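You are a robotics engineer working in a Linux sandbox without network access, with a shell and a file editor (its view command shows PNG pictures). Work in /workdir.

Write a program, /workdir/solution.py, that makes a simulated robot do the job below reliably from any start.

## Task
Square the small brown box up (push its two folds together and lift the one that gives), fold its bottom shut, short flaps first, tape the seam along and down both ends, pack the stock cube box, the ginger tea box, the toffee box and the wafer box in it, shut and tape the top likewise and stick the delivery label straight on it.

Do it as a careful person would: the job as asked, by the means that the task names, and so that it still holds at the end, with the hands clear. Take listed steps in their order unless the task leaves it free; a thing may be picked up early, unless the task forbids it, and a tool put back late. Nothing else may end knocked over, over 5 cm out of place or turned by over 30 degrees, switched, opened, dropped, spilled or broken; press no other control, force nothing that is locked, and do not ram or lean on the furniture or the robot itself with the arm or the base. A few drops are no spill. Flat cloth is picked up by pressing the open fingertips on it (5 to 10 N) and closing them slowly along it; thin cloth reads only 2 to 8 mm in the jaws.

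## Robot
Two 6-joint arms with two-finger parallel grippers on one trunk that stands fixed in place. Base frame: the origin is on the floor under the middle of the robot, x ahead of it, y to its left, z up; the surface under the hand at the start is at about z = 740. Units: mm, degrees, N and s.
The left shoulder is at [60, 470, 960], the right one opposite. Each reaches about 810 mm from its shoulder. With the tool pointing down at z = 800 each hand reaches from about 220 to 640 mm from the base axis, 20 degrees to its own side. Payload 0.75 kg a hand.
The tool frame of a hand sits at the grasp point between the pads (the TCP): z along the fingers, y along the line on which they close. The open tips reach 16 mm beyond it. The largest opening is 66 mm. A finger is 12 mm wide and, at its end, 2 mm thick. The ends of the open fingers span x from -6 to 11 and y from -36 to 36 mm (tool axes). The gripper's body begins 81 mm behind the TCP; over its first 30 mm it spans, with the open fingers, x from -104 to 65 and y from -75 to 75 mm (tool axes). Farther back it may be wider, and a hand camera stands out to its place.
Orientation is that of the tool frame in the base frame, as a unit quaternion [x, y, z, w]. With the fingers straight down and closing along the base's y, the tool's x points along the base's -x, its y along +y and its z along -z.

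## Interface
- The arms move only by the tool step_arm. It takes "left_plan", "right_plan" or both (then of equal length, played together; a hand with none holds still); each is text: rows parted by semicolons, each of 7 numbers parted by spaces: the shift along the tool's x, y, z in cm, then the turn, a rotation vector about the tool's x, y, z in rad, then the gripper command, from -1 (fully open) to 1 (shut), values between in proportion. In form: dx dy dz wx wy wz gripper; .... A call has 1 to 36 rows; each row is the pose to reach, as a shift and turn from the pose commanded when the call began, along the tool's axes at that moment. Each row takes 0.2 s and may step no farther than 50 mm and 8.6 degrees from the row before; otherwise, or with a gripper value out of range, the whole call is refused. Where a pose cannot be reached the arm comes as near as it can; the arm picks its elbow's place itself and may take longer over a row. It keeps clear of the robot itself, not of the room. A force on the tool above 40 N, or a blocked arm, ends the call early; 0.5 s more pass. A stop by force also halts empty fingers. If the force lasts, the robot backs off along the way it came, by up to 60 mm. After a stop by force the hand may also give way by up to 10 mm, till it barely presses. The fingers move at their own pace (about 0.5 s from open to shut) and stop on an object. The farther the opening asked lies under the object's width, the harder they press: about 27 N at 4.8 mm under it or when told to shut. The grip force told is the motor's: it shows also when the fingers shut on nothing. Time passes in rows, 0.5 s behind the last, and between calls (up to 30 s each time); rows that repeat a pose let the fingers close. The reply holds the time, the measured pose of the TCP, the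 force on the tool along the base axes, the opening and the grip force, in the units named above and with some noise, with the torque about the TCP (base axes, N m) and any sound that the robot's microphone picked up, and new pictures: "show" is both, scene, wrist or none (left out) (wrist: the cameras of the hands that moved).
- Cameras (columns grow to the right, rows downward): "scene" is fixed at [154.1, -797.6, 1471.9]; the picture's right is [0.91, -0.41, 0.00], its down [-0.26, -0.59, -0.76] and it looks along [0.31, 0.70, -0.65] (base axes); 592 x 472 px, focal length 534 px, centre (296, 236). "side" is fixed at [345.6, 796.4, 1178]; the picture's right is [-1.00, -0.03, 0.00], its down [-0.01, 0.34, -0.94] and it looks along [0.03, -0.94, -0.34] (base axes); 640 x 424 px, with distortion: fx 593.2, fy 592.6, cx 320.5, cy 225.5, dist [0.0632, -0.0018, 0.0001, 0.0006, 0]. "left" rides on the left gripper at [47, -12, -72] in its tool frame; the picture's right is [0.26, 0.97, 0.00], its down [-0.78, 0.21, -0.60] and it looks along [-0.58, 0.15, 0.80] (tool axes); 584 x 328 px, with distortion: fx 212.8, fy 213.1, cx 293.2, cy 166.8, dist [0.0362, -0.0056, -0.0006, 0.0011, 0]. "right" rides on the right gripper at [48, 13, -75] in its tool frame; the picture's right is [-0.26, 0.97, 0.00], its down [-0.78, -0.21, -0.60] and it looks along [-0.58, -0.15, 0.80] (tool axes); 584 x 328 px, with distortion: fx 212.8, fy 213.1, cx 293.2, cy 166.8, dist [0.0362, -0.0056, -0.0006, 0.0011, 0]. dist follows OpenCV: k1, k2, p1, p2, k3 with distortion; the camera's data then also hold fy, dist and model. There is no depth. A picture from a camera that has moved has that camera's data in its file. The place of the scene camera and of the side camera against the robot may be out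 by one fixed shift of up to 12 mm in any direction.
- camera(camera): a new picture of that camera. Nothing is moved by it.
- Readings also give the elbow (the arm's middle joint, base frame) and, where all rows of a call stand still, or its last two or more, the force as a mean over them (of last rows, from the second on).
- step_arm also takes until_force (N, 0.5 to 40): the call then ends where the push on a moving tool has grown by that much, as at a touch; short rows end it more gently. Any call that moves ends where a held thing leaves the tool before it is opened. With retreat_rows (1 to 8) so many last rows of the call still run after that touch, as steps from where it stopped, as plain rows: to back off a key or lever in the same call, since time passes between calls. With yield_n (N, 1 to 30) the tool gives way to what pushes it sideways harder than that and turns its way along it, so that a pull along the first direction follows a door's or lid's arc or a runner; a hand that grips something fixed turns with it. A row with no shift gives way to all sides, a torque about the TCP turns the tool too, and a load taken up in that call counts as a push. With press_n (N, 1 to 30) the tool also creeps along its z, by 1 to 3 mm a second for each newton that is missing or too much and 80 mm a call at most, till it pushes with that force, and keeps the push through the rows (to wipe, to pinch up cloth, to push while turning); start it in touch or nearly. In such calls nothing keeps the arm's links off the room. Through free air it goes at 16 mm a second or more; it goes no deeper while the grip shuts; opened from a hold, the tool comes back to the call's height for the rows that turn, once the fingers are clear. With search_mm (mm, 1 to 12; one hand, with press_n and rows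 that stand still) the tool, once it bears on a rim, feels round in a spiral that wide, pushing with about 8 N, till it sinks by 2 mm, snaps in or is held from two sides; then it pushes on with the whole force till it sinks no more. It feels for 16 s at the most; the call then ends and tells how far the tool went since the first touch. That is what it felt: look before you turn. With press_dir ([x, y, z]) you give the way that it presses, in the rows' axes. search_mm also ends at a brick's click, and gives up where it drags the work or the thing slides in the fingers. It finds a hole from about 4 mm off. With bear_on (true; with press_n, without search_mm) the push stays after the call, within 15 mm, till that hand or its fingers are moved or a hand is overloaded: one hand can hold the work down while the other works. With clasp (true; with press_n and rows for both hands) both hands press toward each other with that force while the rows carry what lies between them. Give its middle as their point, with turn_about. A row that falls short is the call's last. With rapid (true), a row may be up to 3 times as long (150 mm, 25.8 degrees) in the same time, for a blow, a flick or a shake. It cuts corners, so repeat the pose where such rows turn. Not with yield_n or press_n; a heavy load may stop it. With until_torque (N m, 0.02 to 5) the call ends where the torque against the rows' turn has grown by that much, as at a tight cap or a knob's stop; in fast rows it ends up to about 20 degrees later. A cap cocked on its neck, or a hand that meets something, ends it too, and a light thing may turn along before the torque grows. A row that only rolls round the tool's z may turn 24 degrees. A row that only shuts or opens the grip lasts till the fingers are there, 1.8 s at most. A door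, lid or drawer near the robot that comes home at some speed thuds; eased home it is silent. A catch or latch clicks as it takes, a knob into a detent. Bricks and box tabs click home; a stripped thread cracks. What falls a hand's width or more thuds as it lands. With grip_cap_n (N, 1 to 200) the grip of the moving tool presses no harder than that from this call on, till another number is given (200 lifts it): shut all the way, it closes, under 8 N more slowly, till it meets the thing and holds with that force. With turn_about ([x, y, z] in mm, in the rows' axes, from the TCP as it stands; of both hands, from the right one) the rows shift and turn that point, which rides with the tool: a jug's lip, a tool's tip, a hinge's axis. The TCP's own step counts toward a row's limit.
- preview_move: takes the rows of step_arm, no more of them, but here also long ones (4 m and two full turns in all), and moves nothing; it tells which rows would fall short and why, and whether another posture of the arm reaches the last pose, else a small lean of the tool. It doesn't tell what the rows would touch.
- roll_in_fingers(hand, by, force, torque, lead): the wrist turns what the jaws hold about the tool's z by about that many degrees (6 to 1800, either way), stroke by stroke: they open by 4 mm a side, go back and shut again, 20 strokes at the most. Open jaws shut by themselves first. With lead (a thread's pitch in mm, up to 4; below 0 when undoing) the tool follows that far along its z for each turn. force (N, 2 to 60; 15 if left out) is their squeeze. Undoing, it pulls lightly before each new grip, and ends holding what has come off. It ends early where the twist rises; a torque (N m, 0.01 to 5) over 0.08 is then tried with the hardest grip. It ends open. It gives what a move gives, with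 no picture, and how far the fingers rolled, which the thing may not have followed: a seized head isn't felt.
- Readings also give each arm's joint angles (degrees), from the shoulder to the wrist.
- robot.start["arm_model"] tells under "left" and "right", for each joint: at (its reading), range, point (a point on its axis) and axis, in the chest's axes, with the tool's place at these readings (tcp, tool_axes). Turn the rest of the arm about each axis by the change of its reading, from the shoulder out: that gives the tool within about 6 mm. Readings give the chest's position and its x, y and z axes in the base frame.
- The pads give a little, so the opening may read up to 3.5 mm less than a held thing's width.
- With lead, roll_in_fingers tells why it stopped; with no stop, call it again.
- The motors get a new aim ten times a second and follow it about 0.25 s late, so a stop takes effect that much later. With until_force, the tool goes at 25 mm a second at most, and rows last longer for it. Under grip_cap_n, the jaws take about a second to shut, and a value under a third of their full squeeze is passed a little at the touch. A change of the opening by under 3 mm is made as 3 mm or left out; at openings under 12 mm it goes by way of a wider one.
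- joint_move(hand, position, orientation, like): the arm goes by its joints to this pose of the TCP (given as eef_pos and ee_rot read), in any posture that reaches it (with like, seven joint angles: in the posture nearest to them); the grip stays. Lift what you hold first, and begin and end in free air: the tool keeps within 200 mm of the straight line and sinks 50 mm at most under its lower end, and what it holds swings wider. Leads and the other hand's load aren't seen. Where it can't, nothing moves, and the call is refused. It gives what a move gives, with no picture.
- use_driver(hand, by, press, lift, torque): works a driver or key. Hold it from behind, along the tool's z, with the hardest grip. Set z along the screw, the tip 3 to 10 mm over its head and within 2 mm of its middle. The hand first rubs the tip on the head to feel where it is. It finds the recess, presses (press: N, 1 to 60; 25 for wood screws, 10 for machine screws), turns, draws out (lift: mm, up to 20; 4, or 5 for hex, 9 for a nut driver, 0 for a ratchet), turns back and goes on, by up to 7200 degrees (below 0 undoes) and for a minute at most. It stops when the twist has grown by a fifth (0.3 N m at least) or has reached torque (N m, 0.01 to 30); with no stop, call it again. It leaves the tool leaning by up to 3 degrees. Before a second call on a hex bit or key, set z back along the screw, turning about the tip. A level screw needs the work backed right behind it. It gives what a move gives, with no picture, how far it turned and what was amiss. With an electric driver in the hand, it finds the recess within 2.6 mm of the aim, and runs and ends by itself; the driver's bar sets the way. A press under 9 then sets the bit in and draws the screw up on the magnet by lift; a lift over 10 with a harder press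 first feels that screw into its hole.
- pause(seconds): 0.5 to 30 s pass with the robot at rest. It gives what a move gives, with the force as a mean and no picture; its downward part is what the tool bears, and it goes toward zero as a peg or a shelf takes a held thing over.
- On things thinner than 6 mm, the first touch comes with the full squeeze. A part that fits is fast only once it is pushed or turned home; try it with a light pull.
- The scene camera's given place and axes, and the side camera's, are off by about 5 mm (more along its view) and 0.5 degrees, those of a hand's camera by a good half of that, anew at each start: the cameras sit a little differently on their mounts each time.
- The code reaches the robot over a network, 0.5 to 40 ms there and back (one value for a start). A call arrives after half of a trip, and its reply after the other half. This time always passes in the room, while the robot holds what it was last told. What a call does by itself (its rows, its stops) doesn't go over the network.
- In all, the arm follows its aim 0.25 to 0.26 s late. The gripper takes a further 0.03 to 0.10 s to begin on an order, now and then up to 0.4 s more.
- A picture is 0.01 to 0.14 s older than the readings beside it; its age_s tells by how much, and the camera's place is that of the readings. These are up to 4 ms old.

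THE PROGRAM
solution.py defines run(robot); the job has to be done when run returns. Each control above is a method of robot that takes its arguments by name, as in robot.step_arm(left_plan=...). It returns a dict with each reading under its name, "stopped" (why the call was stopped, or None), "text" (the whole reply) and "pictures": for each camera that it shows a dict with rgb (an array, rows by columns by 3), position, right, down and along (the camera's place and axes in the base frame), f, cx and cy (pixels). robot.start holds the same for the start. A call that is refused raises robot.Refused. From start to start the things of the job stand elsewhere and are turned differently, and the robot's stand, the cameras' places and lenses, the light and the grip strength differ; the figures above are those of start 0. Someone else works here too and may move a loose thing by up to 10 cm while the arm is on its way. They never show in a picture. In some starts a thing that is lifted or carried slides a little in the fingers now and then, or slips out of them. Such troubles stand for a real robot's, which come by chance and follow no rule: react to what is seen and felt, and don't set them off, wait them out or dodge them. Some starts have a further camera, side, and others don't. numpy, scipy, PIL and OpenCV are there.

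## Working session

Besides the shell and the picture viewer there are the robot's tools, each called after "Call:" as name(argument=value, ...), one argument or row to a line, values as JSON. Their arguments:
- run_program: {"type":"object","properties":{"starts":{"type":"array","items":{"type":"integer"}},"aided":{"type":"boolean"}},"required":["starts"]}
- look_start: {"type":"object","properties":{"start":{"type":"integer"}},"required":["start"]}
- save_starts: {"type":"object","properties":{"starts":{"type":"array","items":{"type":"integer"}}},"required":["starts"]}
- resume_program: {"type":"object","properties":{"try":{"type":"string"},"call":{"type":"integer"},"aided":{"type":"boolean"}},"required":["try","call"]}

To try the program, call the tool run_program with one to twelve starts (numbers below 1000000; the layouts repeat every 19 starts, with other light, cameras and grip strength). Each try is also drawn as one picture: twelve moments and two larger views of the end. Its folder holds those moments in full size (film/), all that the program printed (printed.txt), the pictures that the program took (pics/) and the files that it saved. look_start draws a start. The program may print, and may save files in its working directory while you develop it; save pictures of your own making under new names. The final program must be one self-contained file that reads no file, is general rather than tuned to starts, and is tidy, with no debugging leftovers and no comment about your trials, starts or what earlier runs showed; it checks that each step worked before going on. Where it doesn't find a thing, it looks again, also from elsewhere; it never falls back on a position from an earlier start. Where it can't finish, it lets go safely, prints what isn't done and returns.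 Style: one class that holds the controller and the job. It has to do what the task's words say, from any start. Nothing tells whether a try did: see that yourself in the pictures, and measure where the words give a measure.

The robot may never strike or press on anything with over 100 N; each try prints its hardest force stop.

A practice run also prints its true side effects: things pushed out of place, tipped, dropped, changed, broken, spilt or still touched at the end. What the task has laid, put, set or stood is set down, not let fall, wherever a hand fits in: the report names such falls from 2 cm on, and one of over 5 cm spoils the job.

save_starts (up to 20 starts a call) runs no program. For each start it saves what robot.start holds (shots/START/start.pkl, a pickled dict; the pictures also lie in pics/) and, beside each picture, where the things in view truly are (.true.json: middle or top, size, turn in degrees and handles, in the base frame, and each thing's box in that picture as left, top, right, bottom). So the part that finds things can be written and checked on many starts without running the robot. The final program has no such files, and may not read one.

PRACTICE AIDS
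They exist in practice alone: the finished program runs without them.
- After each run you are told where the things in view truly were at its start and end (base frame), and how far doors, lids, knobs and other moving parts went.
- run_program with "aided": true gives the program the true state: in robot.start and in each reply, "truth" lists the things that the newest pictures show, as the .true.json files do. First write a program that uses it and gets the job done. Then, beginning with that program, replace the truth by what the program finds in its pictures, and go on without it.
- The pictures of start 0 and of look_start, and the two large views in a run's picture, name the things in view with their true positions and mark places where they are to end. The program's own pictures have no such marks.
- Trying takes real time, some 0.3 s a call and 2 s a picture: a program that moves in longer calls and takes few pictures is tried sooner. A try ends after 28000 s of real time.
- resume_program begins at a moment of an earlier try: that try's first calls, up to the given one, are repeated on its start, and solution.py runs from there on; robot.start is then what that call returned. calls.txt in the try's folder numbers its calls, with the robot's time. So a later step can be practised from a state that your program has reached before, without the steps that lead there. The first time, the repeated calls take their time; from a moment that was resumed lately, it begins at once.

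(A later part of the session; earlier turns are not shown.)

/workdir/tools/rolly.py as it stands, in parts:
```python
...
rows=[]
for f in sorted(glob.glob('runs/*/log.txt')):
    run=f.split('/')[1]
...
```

```bash
cd /workdir && sed -n 400,795p src/g_job.py
```

```text
        self.move({'right': hold[2:]}, mm=6, deg=3)
        self.move({'right': shifted(hold[3], -np.clip(2 + 1.5 * self.pressing('right', -UP), 2, 11) * UP)}, mm=3)
        self.move({'left': fold[1]}, mm=15)
        self.move({'left': fold[2:6]}, mm=7)
        self.move({'right': [shifted(hold[3], 30 * UP), back(shifted(hold[3], 30 * UP), 100)]})
        self.move({'left': fold[6]}, mm=7)
        jammed = self.pressing('left', -UP) > 24
        self.move({'left': fold[11 if jammed else 7:]}, mm=7 if jammed else 10)
        self.move({'left': shifted(fold[-1], [-30, 190, 30])})
        if jammed:
            self.note_flaps({NEAR: 50, FAR: 50} if self.setbacks % 2 else {})
            raise RuntimeError('the long flap has jammed on a short one')
        self.note_flaps({NEAR: 85, FAR: 85, LEFT: 43})
        self.see('right', self.stance)

    def shut(self):
        """Folds the upper flaps, and leaves the left hand holding them down."""
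        if self.known[self.stance][[4 + NEAR, 4 + FAR]].mean() < 76 or self.known[self.stance][4 + LEFT] < 20:
            self.fold_in()
        self.line_up(40)
        self.fold(RIGHT)
        self.note_flaps({RIGHT: 90})
        self.busy = {'right'}
        hold, _ = self.closing(self.box())
        self.opening['left'] = OPEN
        self.reach('left', hold, ('box',))
        self.move({'left': hold[1:]}, mm=7)
        self.move({'right': shifted(self.aim('right'), self.box()[:3, :3] @ [0, -60, 100])})
        self.busy = {'left'}
        self.note_flaps(dict.fromkeys(range(4), 90))
        level = 33 < self.pressing('left', -UP) < 48
        if not level or all(self.see('right', self.stance, otherwise={RIGHT: a})[4 + RIGHT] < 70 for a in (45, 90)):
            raise RuntimeError('the long flaps are not down')

    def see_gun(self, again=False):
        """Finds how the gun sits in the jaws: roughly by its colours, then by its edges. It seldom slides again."""
        def gun(s):
            return shifted(about([2, 0, 4], UP, s[4]) @ about([2, 0, 4], EY, s[0]), s[1:4]) @ inv(gun_grip(11))

        def misfit(s, width):
            pixels = project(view, self.mount['right'], apply(gun(s), GUN_EDGES))
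            misses = map_coordinates(to_edge, pixels.T[::-1], order=1, cval=1.3 * width)
            slid = again * min((((s - self.seat) / [.8, 1, 2, 1, 9]) ** 2).sum(), 30)
            return slid + ((s / [20, 3, 2, 3, 1.5]) ** 2).sum() - np.exp(-(misses / width) ** 2).sum()
        view = self.picture('right')
        slopes = [cv2.Sobel(1000 * view['logs'], -1, *axis).astype(np.int16) for axis in ((1, 0), (0, 1))]
        to_edge = cv2.distanceTransform(255 - cv2.Canny(*slopes, 110, 260, L2gradient=True), cv2.DIST_L2, 0)
        rough = self.search([view], lambda s: gun_model(self.at('right') @ gun(s)),
                            [np.r_[a, 2, 0, 0, 1] for a in range(-42, 31, 6)], [3, 3, 2, 0, 0])
        fits = [rough + [a, x + a / 2, y, z + a, 0]
                for a in range(-8, 9, 2) for x, y, z in itertools.product((-2, 0, 2), repeat=3)]
        for width, count in ((5, 14), (3, 8), (1.7, 4)):
            fits = sorted(fits, key=partial(misfit, width=width))[:count] + [self.seat]
            fits = [minimize(misfit, s, width, options=dict(eps=.03, maxiter=25)).x for s in fits]
        found = min(fits, key=partial(misfit, width=1.7))
        self.seat = found if misfit(found, 1.7) < -.3 * len(GUN_EDGES) else rough
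        self.grip = inv(gun(self.seat * [1, 1, 1, 1, 0]))

    def find_gun(self):
        """Finds the gun, and brings it to its place if it has fallen or lies where it cannot be taken for taping."""
        def merit(x):
            return self.choose('right', partial(gun_picking, x, 15), GUN_LIFTS, ('tape gun', 'table'), 44)[1]
        x = self.see('right', 'tape gun')
        if self.gun_home is None or 'tape gun' not in self.dropped and np.abs(x - self.gun_home).max() > 35:
            shifts = [(11 + abs(ahead) / 20 + abs(turn) / 3, x + [ahead, 0, turn, 0])
                      for ahead in (0, 30, -30) for turn in (0, 9, 16, 22, -12)]
            (self.gun_home,), _ = self.best([(0, x)] + shifts, merit)
        for _ in range(6):
            x = self.known['tape gun']
            away = wrap(self.gun_home - x, np.array([9999, 9999, 360, 99]))
            if astray(away) < (8 if merit(x) > 0 else 3):
                break
            self.dropped['tape gun'] = 'right'
            if not self.fetch_gun(x, away):
                self.rake_gun(x)
        if self.known['tape gun'][3] > .5:
            raise RuntimeError('the tape gun does not lie on its side')
        self.dropped.pop('tape gun', None)

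    def fetch_gun(self, x, away):
        """Draws the gun to its place, or lifts it there if it must be turned round or over; tells whether it could."""
        def way(script, *option):
            return script(self.known['tape gun'], *option)
        drawing = [(along / 10 + abs(slant) / 6 - turn / 60, x + away, along, slant, turn) for turn in (180, 0)
                   for along, slant in ((0, 0), (0, 24), (40, -15), (90, -25), (90, 0), (100, 32))]
        hanging = [(abs(along - 70) / 5 + abs(slant) / 5 + abs(around) / 90, AT_HAND, along, slant, turn, around)
                   for along in (70, 90, 45) for slant in (0, 20, -20)
                   for turn in (0, 180) for around in (0, 360, -360)]
        free = x[3] < .5 and abs(away[2]) < 115 and self.gun_room(x, away) > -5
        means = (free, gun_drawing, drawing, 100), (x[3] < 1.5, gun_hanging, hanging, 15)
        for suits, script, options, force in means:
            if suits and self.choose('right', partial(way, script), options, ('tape gun', 'table'), 44)[1] > -12:
                self.draw('right', 'tape gun', partial(way, script), options, 22, 44, force)
                return True
        return False

    def gun_room(self, x, step):
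        """The gun's least distance from the box while it is drawn from x by a step."""
        return min(gap(solid, self.solids['box'])
                   for share in (.3, .6, 1) for solid in gun_solids(x + share * step)[2:])

    def rake_gun(self, x):
        """Drags the gun by its roll to where it can be gripped. If it stands on edge, this tips it over."""
        top = apply(gun_pose(x), ROLL) + 25 * UP
        if x[3] > 1.5:
            across = max((side * gun_pose(x)[:3, 2] for side in (1, -1)),
                         key=lambda across: min(self.gun_room(x, np.r_[-110 * across, 0]), 0))
            self.drag('tape gun', top + 29 * UP - 14 * across, -85 * across, range(-180, 180, 30), 10)
        else:
            def merit(pull):
                return max(self.rate('right', dragging(top + 22 * unit(pull), pull, turn), ('tape gun', 'table'), 0)[0]
                           for turn in range(-180, 180, 30)) + min(self.gun_room(x, np.r_[pull, 0]), 0)
            pulls = [rot(UP, toward) @ EX * 110 for toward in range(0, 360, 30)]
            (pull,), _ = self.best([(math.dist(x[:2] + pull[:2], AT_HAND[:2]) / 8, pull) for pull in pulls], merit)
            self.drag('tape gun', top + 22 * unit(pull), pull, range(-180, 180, 30), 11)
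        self.see('right', 'tape gun')

    def take_gun(self):
        """Brings the gun to the far end of the box, and tells whether it sits well enough in the hand to tape with."""
        course = partial(self.course, self.stance, self.known[self.stance])
        self.find_gun()
        costs = {slant: 38 - slant - course(gun_grip(slant))[1] for slant in (15, 11, 7)}
        options = [(costs[slant] + cost, slant, *lift) for slant in costs for cost, *lift in GUN_LIFTS]
        self.take('right', 'tape gun', lambda *o: gun_picking(self.known['tape gun'], *o), options, 22, 44, 100)
        G = gun_pose(self.known['tape gun'])
        self.grip = inv(G) @ self.aim('right') @ pose((inv(self.aim('right')) @ self.at('right'))[:3, 3] * [1, 0, 1])
        self.held['right'], self.load['right'] = gun_load(self.grip)
        self.move({'right': self.holding['right'][1][3:]}, mm=8, deg=3)
        self.reach('right', course(self.grip)[0], ('box',))
        self.see_gun()
        return any(path[0, 4] * self.wanted['right'][4] > 0 and self.ease(path) > 3
                   for path in self.ways('right', course(self.grip)[0]))

    def roll(self, steps, mm=6, pried=0):
        """Takes the gun through some steps, and gives what was heard: tape rips as it is laid, and snaps when cut."""
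        grip, self.heard = about(self.grip[:3, 3], UP, pried) @ self.grip, ''
        self.move({'right': [taping(self.box(), *step) @ grip for step in steps]}, mm=mm, deg=3)
        return self.heard

    def pried(self, width):
        """The degrees by which the gun has given way, from how far it pries the jaws open beyond this width."""
        return np.clip(4.7 * (self.reading['right_width'] - width), 0, 18)

    def roll_on(self, steps, width):
        """Rolls along an end of the box, again and harder till the tape takes, and gives where the roller met it."""
        before, (x, *first), (_, *last) = steps
        end = np.sign(x)
        for harder in (0, 3, 6):
            taken = 'rip' in self.roll([before, (x - end * harder, *first)], 4, -end * self.pried(width))
            pried = -end * self.pried(width)
            gun = self.at('right') @ inv(self.grip) @ about(self.grip[:3, 3], UP, -pried)
            wall, _, z = apply(inv(self.box()) @ gun, ROLLER)
            aim = wall - end * (11 + harder)
            if 'rip' in self.roll([(aim, z + 5, *first[1:]), (aim, *last)], 4, pried) and taken or harder == 6:
                return wall
            self.roll([(before[0] + 5 * end, *last), (before[0] + 5 * end, *first)], 8, pried)

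    def land(self, steps, width):
        """Sets the roller on the seam and rolls it on, again and farther in if it catches behind the flaps' ends."""
        *down, last = steps
        for farther in (0, 12, 24):
            self.roll([*[(x - farther, *rest) for x, *rest in down], last])
            if self.pried(width) < 6:
                return
        raise RuntimeError('the roller has caught on the box')

    def cut(self, steps, width):
        """Tips the blade onto the tape, deeper each time until it snaps, and tells whether it did."""
        return any('snap' in self.roll([(x + deeper, *rest) for x, *rest in steps], 6, self.pried(width))
                   for deeper in (0, 4, 8))

    def tape(self):
        """Runs the gun up the far end, along the seam and down the near end, and cuts the tape there."""
        for _ in range(2):
            if self.take_gun():
                break
            self.put_back('right')
        else:
            raise RuntimeError('the arm cannot take the gun round the box as it sits in the hand')
        steps, width = taping_steps(self.stance, self.grip), self.reading['right_width']
        self.roll(steps['come'], mm=10)
        farther = .7 * np.clip(self.roll_on(steps['up'], width) - 126, -10, 5)
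        self.note(self.stance, np.r_[apply(self.box(), farther * EX)[:2], self.known[self.stance][2:]])
        self.roll(steps['over'])
        self.see_gun(again=True)
        steps = taping_steps(self.stance, self.grip)
        self.land(steps['start'], width)
        aside, _ = self.choose('left', partial(holding_aside, self.aim('left'), self.box()),
                               [(turn / 2, turn) for turn in range(0, 33, 8)], ('box',))
        self.move({'left': aside[1:]}, mm=10)
        self.roll(steps['along'])
        self.roll(steps['round'])
        self.see_gun(again=True)
        self.roll_on(steps['down'], width)
        cut = self.cut(steps['cut'], width)
        self.roll(steps['off'], mm=10)
        self.move({'left': [aside[2], back(aside[2], 100)]})
        self.busy.clear()
        self.put_back('right')
        if not cut:
            raise RuntimeError('the tape was not cut')

    def taped(self, end, looks=3):
        """Whether there is tape down the far (1) or near end (-1), or along the seam (0). Glare may spoil one look."""
        B = self.box()
        if end:
            points = np.linspace([113.5 * end, 0, 43], [113.5 * end, 0, 21], 6)
            slant, headings = (30, 55), heading(-end * B[:3, 0]) + np.array([-35, 35])
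        else:
            points, slant, headings = np.linspace([-95, 0, TOP], [95, 0, TOP], 20), (10, 45), (0, 360)
        places = self.viewpoints('right', apply(B, points.mean(0)), (180, 280), slant, ('box',), headings, 22, 1000)
        if not len(places):
            raise RuntimeError('the tape is not to be seen')
        self.opening['right'], seen, found, tried = OPEN, False, False, []
        for _ in range(looks):
            self.go_to_any('right', [q for q in places if all(np.abs(q - p)[:3].max() > .2 for p in tried)] or places)
            tried.append(self.wanted['right'])
            view = self.picture('right')
            pixels = np.array([project(view, self.camera(view), apply(B, points + y * EY))
                               for y in (-7, 7, -52, 52)]).T[::-1]
            hue = map_coordinates(cv2.blur(view['layers'][0] - view['layers'][1], (3, 3)), pixels, order=1)
            light = np.log(map_coordinates(view['layers'][2], pixels, order=1) + .02)
            visible = map_coordinates(view['colours'] != COLOURS.index('hidden'), pixels, order=0).all(1)
            browner, brighter = (shade[:, :2].min(1) - shade[:, 2:].max(1) for shade in (hue, light))
            seen, found = seen | visible, found | visible & ((browner > .12) | (brighter > .1))
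            if found.sum() > .8 * max(seen.sum(), len(points) / 2):
                return True
        return False

    def seal(self):
        """Shuts and tapes the upper end of the box, unless that is found done."""
        folded = self.known[self.stance][4 + RIGHT] > 30
        self.see('right', self.stance, otherwise={LEFT: 50, RIGHT: 50} if folded else None)
        if folded:
            if all(map(self.taped, (1, 0, -1))):
                return
            self.note_flaps({LEFT: 50, RIGHT: 50})
        self.shut()
        self.tape()
        if not all(map(self.taped, (1, 0, -1))):
            raise RuntimeError('the tape has gaps')

    # -------------------------------------------------------------- the label

    def labelling(self):
        """The left hand's ways to peel the label off and lay it on the box, its pinch on it, and their merit."""
        def ways(turn, side):
            feeder, pinch = lying(self.known['feeder'], FEEDER_HEIGHT), label_grip(turn, side, 90)
            return peeling(feeder, label_grip(turn, side, 72)), laying(self.box() @ LABEL_PLACE, pinch), pinch

        def merit(*option):
            return least(self.rate('left', way, (touched,), 26)[0]
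                         for way, touched in zip(ways(*option), ('feeder', 'box')))
        options = [(abs(turn + 15) / 5, turn, side) for turn in (0, -15, -25, -35, -45) for side in (1, -1)]
        option, found = self.best(options, merit)
        return *ways(*option), found

    def peel(self):
        """Takes the label from its feeder; the box makes way if it has to."""
        self.see('right' if 'left' in self.dazzled else 'left', 'feeder')
        if self.labelling()[3] < GOOD:
            self.see('right', 'upright')
            self.slide(self.filling)
        way, _, pinch, _ = self.labelling()
        self.opening['left'] = 26
        self.reach('left', way, ('feeder',))
        self.settle('left')
        self.move({'left': way[1]}, mm=6)
        self.jaws('left', 0)
        self.move({'left': way[2:]}, mm=6)
        self.pinch = pinch

    def label_error(self):
        """The label's pose as seen from the place where it should lie."""
        self.note('label', [*self.laid[:2, 3], heading(self.laid[:, 0]), 12])
        return inv(self.laid) @ lying(self.see('right', 'label'), self.laid[2, 3])

    def lay_label(self):
        """Lays the label on the box without letting go of it. As it may stick, it is not lifted again."""
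        self.busy = {'left'}
        self.see('right', 'upright')
        place = self.box() @ LABEL_PLACE
        lay, self.held['left'] = laying(place, self.pinch), np.array([[0, 0, 65, 50.]])
        self.reach('left', lay, ('box',))
        self.held['left'] = np.zeros((0, 4))
        if not self.unmoved('right', 'upright'):
            raise RuntimeError('the box has been moved')
        self.move({'left': lay[1:3]}, mm=6, deg=3)
        self.laid = place

    def fix_label(self):
        """Slides the label straight, presses its far end on and lets go of it."""
        for askew in (2, 3)[self.setbacks // 2:]:
            error = self.label_error()
            if np.less(apart(error, pose()), (12, askew)).all():
                break
            self.pinch = inv(between(pose(), error, min(1, 10 / apart(error, pose())[1]))) @ self.pinch
            self.move({'left': laying(self.laid, self.pinch)[2]}, mm=4, deg=1.5)
        lay = laying(self.laid, self.pinch)
        self.dab([38])
        self.opening['left'], self.pinch = 14, None
        self.move({'left': [lay[3], lay[3]]})
        self.move({'left': lay[4]}, mm=4)
        self.move({'left': lay[5]})
        self.busy.clear()
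        self.move({'right': shifted(self.aim('right'), 35 * UP)})

    def label(self):
        """Peels, lays, straightens and presses on the label, from wherever a setback has left that."""
        if self.laid is None:
            if self.pinch is None:
                self.peel()
            self.lay_label()
        if self.pinch is not None:
            self.fix_label()
        self.dab([14, -14, -42])
        self.move({'right': shifted(self.aim('right'), 60 * UP)})
        if np.greater(apart(self.label_error(), pose()), (30, 6)).any():
            raise RuntimeError('the label lies askew')

    def dab(self, spots):
        """Presses the label on at some spots along it, and stays on the last."""
        way, _ = self.choose('right', partial(dabbing, self.laid, spots), [(0, 1), (0, -1)], ('box',), 36)
        self.opening['right'] = 36
        self.reach('right', way, ('box',))
        self.move({'right': way[1:]}, mm=6)

    # -------------------------------------------------------------- the whole job

    def let_go(self):
        """Draws the hands back from what they touch and sets down what they hold. One with the laid label stays."""
        self.busy = set() if self.pinch is None or self.laid is None else {'left'}
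        hands = [hand for hand in SIDE if hand not in self.busy]
        for hand in hands:
            width = self.reading[hand + '_width']
            if self.lost(hand):
                name = self.unload(hand)
                self.dropped[name] = hand
                self.note(name, np.r_[self.at(hand)[:2, 3], self.known[name][2:]])
                self.jaws(hand, OPEN, grip_cap_n=200)
            elif hand not in self.holding and width > self.opening[hand] + 1.5:
                self.jaws(hand, min(width + 25, OPEN), grip_cap_n=200)
            ways = [shifted(back(self.at(hand), far), up * UP) for far, up in ((50, 40), (0, 60), (50, 0))]
            ways = [T for T in ways if self.follow(hand, self.wanted[hand], [T], [6]) is not None]
            if ways and self.clearance(hand, self.wanted[hand])[0] < 20:
                self.move({hand: ways[0]}, mm=10)
        for hand in list(self.holding):
            self.put_back(hand)
        for hand in hands:
            self.park(hand)

    def steps(self):
        return [('find the things', self.survey),
                ('square the box', self.square),
                ('stand it up', self.stand_up),
                ('shut and tape its bottom', self.seal),
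                ('turn it over', self.turn_over),
                *[('pack %d of the goods' % count, partial(self.pack, count)) for count in (1, 2, 3, 4)],
                ('shut and tape the top', self.seal),
                ('stick the label on', self.label)]

    def attempt(self, what, step):
        """Runs a step, and tells whether it worked."""
        try:
            step()
            return True
        except Exception as trouble:
            print('Could not %s: %s.' % (what, trouble))
            return False

    def recover(self):
        """Clears the hands and looks for what has fallen. That may fall again, so each look begins with empty hands."""
        for _ in range(4):
            if self.attempt('let go', self.let_go) and self.attempt('find what has fallen', self.find_fallen):
                return
        self.attempt('let go', self.let_go)

    def achieve(self, what, step):
        """Runs a step, and tells whether it worked in the end. After each setback it recovers and tries again."""
        for self.setbacks in range(5):
            if not self.holding and self.attempt(what, step):
                return True
            self.recover()
        return False

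    def work(self):
        """Does the steps in their order, as far as it can, clears the hands and tells what is not done."""
        steps = self.steps()
        while steps and self.achieve(*steps[0]):
            del steps[0]
        self.opening['left'], self.pinch = OPEN, None
        self.recover()
        undone = [what for what, _ in steps] + ['pick up the fallen %s' % name for name in self.dropped]
        if not self.attempt('let go', self.let_go):
            undone.append('clear the hands')
        print('Not done: %s.' % ', '.join(undone) if undone else 'The box is packed, taped and labelled.')
```

```bash
cd /workdir && for d in runs/0[89]* runs/1*; do [ -f $d/log.txt ] && grep -H "out of reach, approached" $d/log.txt | sed -E 's/runs\///; s/\/log.txt//; s/out of reach, approached as far as the arm can//' | cut -c1-220; done | tail -60
```

```text
081_start59:> 389 right hand : row 14 (row 14: the arm can't take that pose from this posture; short by 20.0 mm and 3.0 degrees)
081_start62:> 367 right hand : row 24 (row 24: the arm can't take that pose from this posture; short by 17.0 mm and 5.0 degrees)
081_start70:> 225 right hand : row 14 (row 14: the arm would meet the robot's body; short by 16.0 mm and 6.0 degrees)
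081_start70:> 228 right hand : row 1 (row 1: the arm would meet the robot's body; short by 4.0 mm and 1.0 degrees)
081_start70:> 231 right hand : row 1 (row 1: the arm would meet the robot's body; short by 4.0 mm and 1.0 degrees)
084_start84:> 46 right hand : row 21 (row 21: the arm can't take that pose from this posture; short by 21.0 mm and 6.0 degrees)
084_start85:> 193 right hand : row 22 (row 22: the arm can't take that pose from this posture; short by 23.0 mm and 7.0 degrees)
084_start87:> 471 right hand : row 15 (row 15: the arm can't take that pose from this posture; short by 23.0 mm and 7.0 degrees)
084_start90:> 168 right hand : row 16 (row 16: the arm can't take that pose from this posture; short by 22.0 mm and 7.0 degrees)
085_start109:> 450 right hand : row 7 (row 7: the arm would meet the robot's body; short by 4.0 mm and 1.0 degrees)
085_start113:> 626 right hand : row 3 (row 3: the arm would meet the robot's body; short by 4.0 mm and 0.0 degrees)
091_start118:> 551 right hand : row 17 (row 17: the arm can't take that pose from this posture; short by 22.0 mm and 7.0 degrees)
097_start222:> 289 right hand : row 3 (row 3: the arm would meet the robot's body; short by 4.0 mm and 1.0 degrees)
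097_start222:> 492 right hand : row 19 (row 19: the arm can't take that pose from this posture; short by 25.0 mm and 7.0 degrees)
097_start229:> 133 right hand : row 14 (row 14: the arm can't take that pose from this posture; short by 23.0 mm and 7.0 degrees)
101_start241:> 241 right hand : row 3 (row 3: the arm would meet the robot's body; short by 12.0 mm and 3.0 degrees)
101_start241:> 244 right hand : row 2 (row 2: the arm would meet the robot's body; short by 8.0 mm and 2.0 degrees)
101_start241:> 247 right hand : row 1 (row 1: the arm would meet the robot's body; short by 4.0 mm and 1.0 degrees)
101_start245:> 174 right hand : row 12 (row 12: the arm can't take that pose from this posture; short by 24.0 mm and 7.0 degrees)
111_start268:> 665 right hand : row 7 (row 7: the arm can't take that pose from this posture; short by 17.0 mm and 5.0 degrees)
112_start247:> 370 right hand : row 17 (row 17: the arm can't take that pose from this posture; short by 9.0 mm and 2.0 degrees)
112_start256:> 479 right hand : row 7 (row 7: the arm would meet the robot's body; short by 4.0 mm and 1.0 degrees)
112_start275:> 459 right hand : row 7 (row 7: the arm would meet the robot's body; short by 5.0 mm and 1.0 degrees)
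```

```bash
cd /workdir && for d in runs/0[89]* runs/1*; do [ -f $d/log.txt ] && grep -H "TROUBLE.*could not follow" $d/log.txt | sed -E 's/runs\///; s/\/log.txt//' | cut -c1-220; done | tail -30; sed -n 140,200p src/b_ways.py; grep -n "STAND" src/*.py; sed -n 1,40p tools/st.py
```

```text
081_start70:TROUBLE 233 turn it over RuntimeError('the right arm could not follow') ['turn_over:1611', 'together:1429', 'reach:1010', 'travel:991', 'travel:991', 'travel:990']
083_start60:TROUBLE 237 shut and tape its bottom RuntimeError('an arm could not follow') ['seal:2032', 'tape:1988', 'roll:1946', 'move:993']
085_start109:TROUBLE 452 shut and tape the top RuntimeError('an arm could not follow') ['seal:2067', 'tape:2026', 'roll_on:1998', 'roll:1981', 'move:1016']
085_start113:TROUBLE 628 shut and tape the top RuntimeError('an arm could not follow') ['seal:2066', 'shut:1873', 'line_up:1844', 'slide:1734', 'clasp:1686', 'both:1502', 'move:1016']
101_start241:TROUBLE 249 turn it over RuntimeError('the right arm could not follow') ['turn_over:1774', 'together:1568', 'reach:1097', 'travel:1077', 'travel:1077', 'travel:1076']
112_start256:TROUBLE 481 shut and tape the top RuntimeError('an arm could not follow') ['seal:2259', 'tape:2214', 'roll_on:2174', 'roll:2157', 'move:1077']
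112_start275:TROUBLE 461 shut and tape the top RuntimeError('an arm could not follow') ['seal:2259', 'tape:2214', 'roll_on:2174', 'roll:2157', 'move:1077']
def holding_aside(start, B, turn):
    """The left hand leaves the seam to the gun and holds the box beside it."""
    R = rot(UP, turn) @ axes(lean(-EY, 55), y=np.sign(start[:3, 1] @ B[:3, 0]) * EX)
    return [start, shifted(start, 50 * UP)] + [B @ tip([40 - turn, 59 + turn / 8, TOP + z], R) for z in (25, -38)]


def taping(B, x, z, slope, askew=0, heel=0):
    """The gun's pose with its roller at x, z on the seam and its length sloping by so many degrees.

    It is aimed a little to the left, as arm and jaws give way to the right.
    """
    R = rot(EX, -heel) @ axes(-EY, x=EX * cos(slope) - UP * sin(slope)) @ rot(EY, askew)
    return B @ pose([x, 3 + 4 * abs(cos(slope)), z] - R @ ROLLER, R)


def taping_steps(stance, grip):
    """The roller's steps: to the far end, up it, over the edge, along the seam, round, down the near end, cutting, off.

    The jaws bear little twist, so on each end the gun points at the wall as nearly as table and stand allow.
    The more slanted the grip, the more askew the gun has to go round, or the wrist would come straight.
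    """
    askew = max(0, math.degrees(math.asin(grip[0, 2])) - 7)
    first, last = ((5, 0, 0), (7, 0, 0)) if stance == 'inverted' else ((11, 0, 12), (17, 0, 14))
    return dict(come=[(136, 70, 146), (134, 20, 150)],
                up=[(131, 20, 150), (111, 20, 150), (111, 58, 157)],
                over=[(112, 86, 140), (105, 80, 108)],
                start=[(104, 77, 100), (97, 66, 97), (94, 51, 94), (56, 51, 94)],
                along=[(-92, 51, 94, max(0, askew - 9))],
                round=[(-108, 58, 94, max(askew / 2, askew - 5)), *[(-128, 66, a, askew) for a in (84, 70, 56)],
                       (-127, 65, 28), (-129, 62, *first)],
                down=[(-129, 53, *first), (-108, 53, *first), (-108, 20, *last)],
                cut=[(-113, 14, 44), (-112, 5, 56, askew / 3)],
                off=[(-141, 7, 56, askew / 3), (-150, 50, 56, askew / 3)])


def clasping(hand, stance, x, place, along, pitch):
    """An open hand lies against a long wall, its large camera up, and goes with the box from x to another place."""
    B, E, z = box_pose(stance, x), box_pose(stance, place), 36 if stance == 'upright' else -30
    steps = [(B, 35, 25), (B, 10, 0), (B, -2, 0), (pose(E[:3, 3], between(B, E, .3)[:3, :3]), -2, 0),
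             (E, -2, 0), (E, 14, 0), (E, 34, 60)]
    return [F @ tip([along, SIDE[hand] * (78.5 + away), z + up], axes(lean(-SIDE[hand] * EY, 90 - pitch), x=-UP))
            for F, away, up in steps]


def towing(B, flap, far, slant, side):
    """The right hand pinches a standing long flap and draws the box along its seam by it."""
    grip = B @ flap @ tip([0, 0, 45], axes(lean(EY, slant), y=side * EX))
    end = shifted(grip, far * B[:3, 0])
    return [back(grip, 75), grip, end, back(end, 75)]


def turning_over(hand, B, E, turn, roll):
    """A hand's part in turning the box over from B to E: the spread right one turns it, the shut left is a pivot."""
    def at(F, angle, away):
        point, inward = [0, SIDE[hand] * (78.5 + away), -22], -SIDE[hand] * EY
        R = axes(lean(inward, 90 - 9 * cos(angle)), x=rot(EY, -turn * roll) @ UP) if hand == 'right' else \
            rot(EY, -turn * angle) @ axes(lean(inward, 82), x=rot(EY, turn * (angle - roll)) @ -UP)
        return F @ pose(R=rot(EY, turn * angle)) @ tip(point, R)
    high = [pose([*between(B, E, .5)[:2, 3], 942], between(B, E, .6 + k / 30)[:3, :3]) for k in range(13)]
    return [at(B, 0, away) for away in (28, 8, -6.5)] + [at(F, 15 * k, -6.5) for k, F in enumerate(high)] \
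        + [at(shifted(E, z * UP), 180, away) for z, away in ((20, -6.5), (0, -6.5), (0, 12), (45, 34))]
src/a_geom.py:17:TABLE, STAND = 740.0, 175.0
src/c_ctrl.py:59:        self.solids = {'stand': [block(pose(), [-200, -800, 700], [STAND, 800, 836])],
src/e_find.py:146:        self.solids['unseen'] = [block(pose(), [STAND, -800, 700], [900, 600, 830]),
src/g_job.py:95:            yield 3 * (apply(lying(x), [[-140, -127, 0], [180, -127, 0]])[:, 0].min() - STAND - 8 * pull.any())
# exec this; state('078_start25','T491') gives a Dry in that state; why(b,hand,poses,ignore,...) tells what limits the merit
exec(open('/workdir/tools/dry4.py').read().split("def one(")[0])
def state(run,k):
    b=Dry(int(run.split('start')[1])%19); b.__dict__.update(pickle.load(open('/workdir/runs/%s/m%s.pkl'%(run,k),'rb'))); pad(b); return b
def why(b,hand,poses,ignore=(),opening=None,held=None,load=None):
    out=[]
    for p in b.ways(hand,poses):
        sp=STRENGTH-burden(hand,p,b.load[hand] if load is None else load)[:,1].max()
        lo,hi=np.degrees(p-JOINT_LOW).min(0),np.degrees(JOINT_HIGH-p).min(0)
        names=[n for n in list(b.solids)+['table'] if n not in ignore]
        cl={n:b.clearance(hand,p,[m for m in list(b.solids)+['table','arm'] if m!=n],opening,held) for n in names};n=min(cl,key=lambda n:cl[n].min())
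        out.append('q4%+d lo q%d %.0f hi q%d %.0f elbow %.0f wrist %.0f spare %.1f room %s %.1f at %d/%d'%(np.sign(p[0,4]),lo.argmin(),lo.min(),hi.argmin(),hi.min(),np.degrees(p[:,2].min()-.4),np.degrees(np.abs(p[:,4]).min()+.05),sp,n,cl[n].min(),cl[n].argmin(),len(p)))
    return '%.0f: '%b.rate(hand,poses,ignore,opening,held,load)[0]+' || '.join(out)
```

```bash
cd /workdir && ./lg 112_start273 52 84 "^$" | cut -c1-240; echo; ./lg 112_start256 148 188 | cut -c1-240
```

```text
52 reach/travel:1118 L [304 -18 808] e[1 0 -2] F[-2 3 0]
53 reach/travel:1118 R [363 -379 828] e[-1 1 -1] F[0 0 3]
fit 54 square/unmoved:1778 [ 332.3 -226.4 -78. ] hits [92] of [129] doubt 0.5
55 square:1780 L [303 -21 755] e[0 0 3] F[-4 9 8] R [363 -381 766] e[-1 -2 4] F[-6 -5 23] small [319 -153 746] y-80 t2
56 square:1782 R [365 -366 766] e[5 -12 4] F[-4 -19 26] w63.6 small [320 -140 746] y-79 t2
57 square:1782 R [366 -366 767] e[6 -14 4] F[-2 -25 27] w63.2
58 square:1785 R [360 -343 835] e[4 -10 -1] F[1 -14 1] lw 29
59 square:1786 R [352 -291 894] e[4 -7 4] F[-3 -9 9] lw 60 small [321 -142 746] y-79 t2
60 square:1787 L [309 -32 756] e[-3 40 -23] F[0 0 -2] R [355 -287 907] e[10 -21 1] F[0 -2 2] lw 68 small [328 -155 748] y-79 t2
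> 60 stopped in row 7 (left hand): the force on the tool passed its limit at 46 N (the readings are from after the stop)
61 square/anchor:1076 L [309 -32 755] e[0 0 0] F[0 0 -2]
62 square/anchor:1076 R [356 -288 907] e[1 -1 0] F[0 0 0]
63 square:1787 L [314 -61 763] e[2 11 -15] F[0 12 -4] R [352 -263 919] e[7 3 14] F[-3 -5 25] lw 92 small [333 -182 752] y-78 t5 stock [332 51 755] y-92 t0
64 square:1788 R [352 -262 919] e[6 6 18] F[-1 -2 32]
65 square:1791 L [292 45 878] e[0 -2 1] F[1 -5 -2] lw 85 small [334 -182 742] y-78 t0
66 square:1792 R [350 -301 926] e[-1 -1 0] F[0 1 -2] lw 78 small [338 -209 742] y-80 t0
67 square:1792 R [354 -318 975] e[0 -1 1] F[0 0 -2] lw 76
68 go_to_any/travel:1104 R [240 -320 1141] e[-1 -1 0] F[1 0 -2]
fit 69 see/fit:1334 [ 339.9 -219. 9.6 14.6 0.6 -0.2 1.5 -1.7] hits [135] of [142] doubt 1.2
SAW tube [340 -219 10 15 1 0 2 -2] error [-1 7 0]
MARK 2 call 70
71 go_to_any/travel:1104 L [299 450 1090] e[-1 0 0] F[2 0 1]
72 reach/travel:1118 R [166 -239 965] e[0 0 0] F[1 1 1]
73 reach/travel:1118 R [186 -245 915] e[0 0 0] F[0 1 2]
74 stand_up:1806 R [246 -252 896] e[-1 0 0] F[-1 2 2]
75 stand_up/jaws:1807 R [249 -253 902] e[2 -1 7] F[-3 -5 20] w3.9 g33 bbf -8
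76 stand_up:1810 R [298 -187 1024] e[-1 -1 0] F[-4 -4 -3] w2.3 bbf -1 fbf -4 lw 95 small [365 -66 908] y173 t82
77 stand_up:1810 R [311 -174 991] e[5 5 28] F[0 -1 5] w2.3 bbf -5 btf -3 lw 84 small [423 -66 898] y153 t88
> 77 stopped in row 10 (right hand): the force on the tool passed its limit at 40 N (the readings are from after the stop)
78 stand_up/anchor:1076 L [299 450 1090] e[-1 0 0] F[2 -1 1]
79 stand_up/anchor:1076 R [311 -175 991] e[0 -1 0] F[2 0 2] w2.3
80 stand_up:1810 R [312 -174 991] e[5 5 27] F[7 1 39] w2.3 small [425 -66 897] y153 t88
81 stand_up/jaws:1811 R [307 -179 964] e[0 0 1] F[1 1 2] w49.9 g0 bbf -1 btf -1 small [447 -81 866] y158 t90
82 stand_up:1812 R [326 -188 1040] e[0 0 -1] F[-1 0 -2] w49.9
83 go_to_any/travel:1104 R [218 -332 1129] e[1 0 2] F[1 2 3]
fit 84 see/fit:1334 [ 412.3 -142.3 -21.1 9.9 1.4 -1.2 0.6 1.5] hits [111] of [121] doubt 0.9
SAW inverted [412 -142 -21 10 1 -1 1 2] error [4 6 1]
MARK 3 call 84

148 reach/travel:1118 R [522 -412 1136] e[1 0 -7] F[5 -2 -4] w22.0 red t [501 -389 1170] y81 t65
149 reach/travel:1118 R [465 -311 1148] e[1 1 -5] F[5 1 -3] w22.0 red t [451 -315 1099] y106 t91
150 reach/travel:1118 R [479 -280 1161] e[0 -1 -5] F[-4 0 -5] w22.0 red t [460 -276 1113] y114 t92
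151 reach/travel:1118 R [604 -299 1012] e[0 0 -2] F[-4 0 -3] w22.0 red t [570 -293 968] y141 t91
153 tape/roll:2157 R [609 -302 951] e[-1 -2 -5] F[0 1 -1] w22.0 phi 150 t90 roller [131 -5 15] fk [136 3 12] box [-4 -11 0]
154 roll_on/roll:2157 R [597 -298 951] e[5 -12 -5] F[10 -5 -6] w22.0 phi 147 t90 roller [123 -8 8] fk [124 4 10] box [-4 -11 0]
> 154 heard: rip
155 roll_on/roll:2157 R [601 -299 968] e[2 -8 -3] F[2 -1 -6] w23.2 phi 150 t91 roller [123 -8 34] fk [121 3 46] box [-4 -11 0]
> 155 heard: rip
156 tape/roll:2157 R [511 -232 1110] e[1 -1 -6] F[5 0 -5] w22.0 phi 110 t93 roller [97 5 73] fk [107 2 74] box [-2 -11 0]
> 156 heard: rip
158 land/roll:2157 R [436 -180 1114] e[2 -3 11] F[6 -1 4] w23.2 phi 103 t90 roller [26 -5 66] fk [55 6 63] box [-2 -11 0]
> 158 heard: snap, rip
159 seal/tape:2210 L [409 -88 933] e[3 -5 40] F[2 -3 20]
160 tape/roll:2157 R [300 -94 1105] e[-10 2 2] F[0 2 -2] w23.2 phi 102 t92 roller [-122 -5 59] fk [-105 -5 54] box [-2 -12 0]
> 160 heard: rip, rip, rip, rip
161 tape/roll:2157 R [155 -2 1079] e[2 -2 -4] F[1 -4 -5] w22.0 phi 49 t97 roller [-133 8 46] fk [-126 3 54] box [-2 -12 0]
162 tape/roll:2157 R [101 64 971] e[-1 -3 -3] F[1 -4 -3] w22.0 phi 9 t91 roller [-130 -1 42] fk [-130 4 53] box [-2 -12 0]
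164 roll_on/roll:2157 R [108 56 960] e[-6 0 -4] F[-4 8 -6] w23.6 phi 15 t93 roller [-133 -38 13] fk [-115 4 43] box [-2 -12 0]
> 164 heard: rip
165 roll_on/roll:2157 R [106 58 935] e[-7 1 -3] F[-4 7 -6] w23.6 phi 10 t96 roller [-133 -45 4] fk [-114 7 38] box [-2 -12 0]
166 roll_on/roll:2157 R [94 70 959] e[1 -1 -5] F[-1 3 -8] w23.6 phi 8 t96 roller [-147 -45 33] fk [-129 5 68] box [-2 -12 0]
167 roll_on/roll:2157 R [112 54 960] e[-5 0 -4] F[-5 8 -7] w24.3 phi 10 t95 roller [-134 -65 27] fk [-105 6 69] box [-2 -12 0]
168 roll_on/roll:2157 R [118 51 938] e[-5 1 1] F[-4 3 -1] w24.3 phi 9 t95 roller [-134 -80 10] fk [-98 7 54] box [-2 -12 0]
169 roll_on/roll:2157 R [92 70 957] e[-1 -1 -7] F[-1 0 -7] w24.3 phi 6 t96 roller [-163 -79 37] fk [-130 5 79] box [-2 -12 0]
> 169 heard: snap
170 roll_on/roll:2157 R [118 52 959] e[-2 -1 -5] F[-2 5 -7] w24.3 phi 6 t96 roller [-132 -80 38] fk [-98 5 80] box [-2 -12 0]
171 roll_on/roll:2157 R [131 42 937] e[-2 -1 0] F[-1 1 -2] w23.6 small [383 -79 866] y145 t90 phi 6 t95 roller [-129 -98 15] fk [-82 6 53] box [0 -15 0]
172 seal/tape/cut/<genexpr>/roll:2157 R [189 -14 1041] e[0 0 -5] F[-2 6 -4] w23.6 phi 58 t72 roller [-138 -92 13] fk [-93 3 10] box [1 -15 0]
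173 seal/tape/cut/<genexpr>/roll:2157 R [188 -16 1042] e[-3 1 -4] F[-3 7 -4] w23.6 phi 59 t72 roller [-138 -92 12] fk [-94 2 10] box [1 -15 0]
174 seal/tape/cut/<genexpr>/roll:2157 R [190 -18 1043] e[-5 2 -3] F[-4 7 -4] w23.6 box [1 -15 0]
175 tape/roll:2157 R [158 6 1084] e[1 -2 -7] F[0 0 -6] w23.6 phi 66 t71 roller [-195 -90 49] fk [-151 1 41] box [1 -15 0]
176 seal/tape:2217 L [434 -4 1007] e[0 1 -7] F[6 -5 0]
177 reach/travel:1118 R [484 -388 1148] e[2 1 -6] F[4 3 -4] w21.7 red t [465 -391 1091] y100 t87
178 reach/travel:1118 R [588 -351 1163] e[0 1 -4] F[-6 1 -6] w21.7 red t [552 -314 1177] y111 t85
179 reach/travel:1118 R [570 -403 960] e[2 1 -3] F[-6 2 -3] w21.7 red t [613 -410 980] y4 t71
180 reach/travel:1118 R [479 -497 886] e[-2 -3 -1] F[-6 3 -3] w21.7 red t [522 -481 887] y26 t72
181 put_back/put:1482 R [439 -432 764] e[-1 -2 -2] F[3 -1 -2] w21.7 red t [476 -404 771] y17 t6
182 put/settle:1483 R [439 -430 764] e[-1 0 -2] F[4 -3 -1] w21.7 red t [476 -402 771] y17 t6
183 put_back/put:1484 R [538 -432 766] e[-2 -2 0] F[-6 0 0] w21.7 red t [574 -404 772] y18 t6
184 put/jaws:1486 R [539 -434 765] e[-1 -4 -1] F[-4 0 1] w43.7 g0 red t [575 -408 769] y18 t0
185 put_back/put:1487 R [538 -433 871] e[-2 -3 -4] F[0 0 -4] w43.7
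fit 186 see/fit:1334 [ 582.4 -399.4 18.7 0. ] hits [112] of [124] doubt 0.1
SAW tape gun [582 -399 19 0] error [7 9 1]
TROUBLE 186 shut and tape its bottom RuntimeError('the tape was not cut') ['seal:2259', 'tape:2221']
MARK T187 call 187
```

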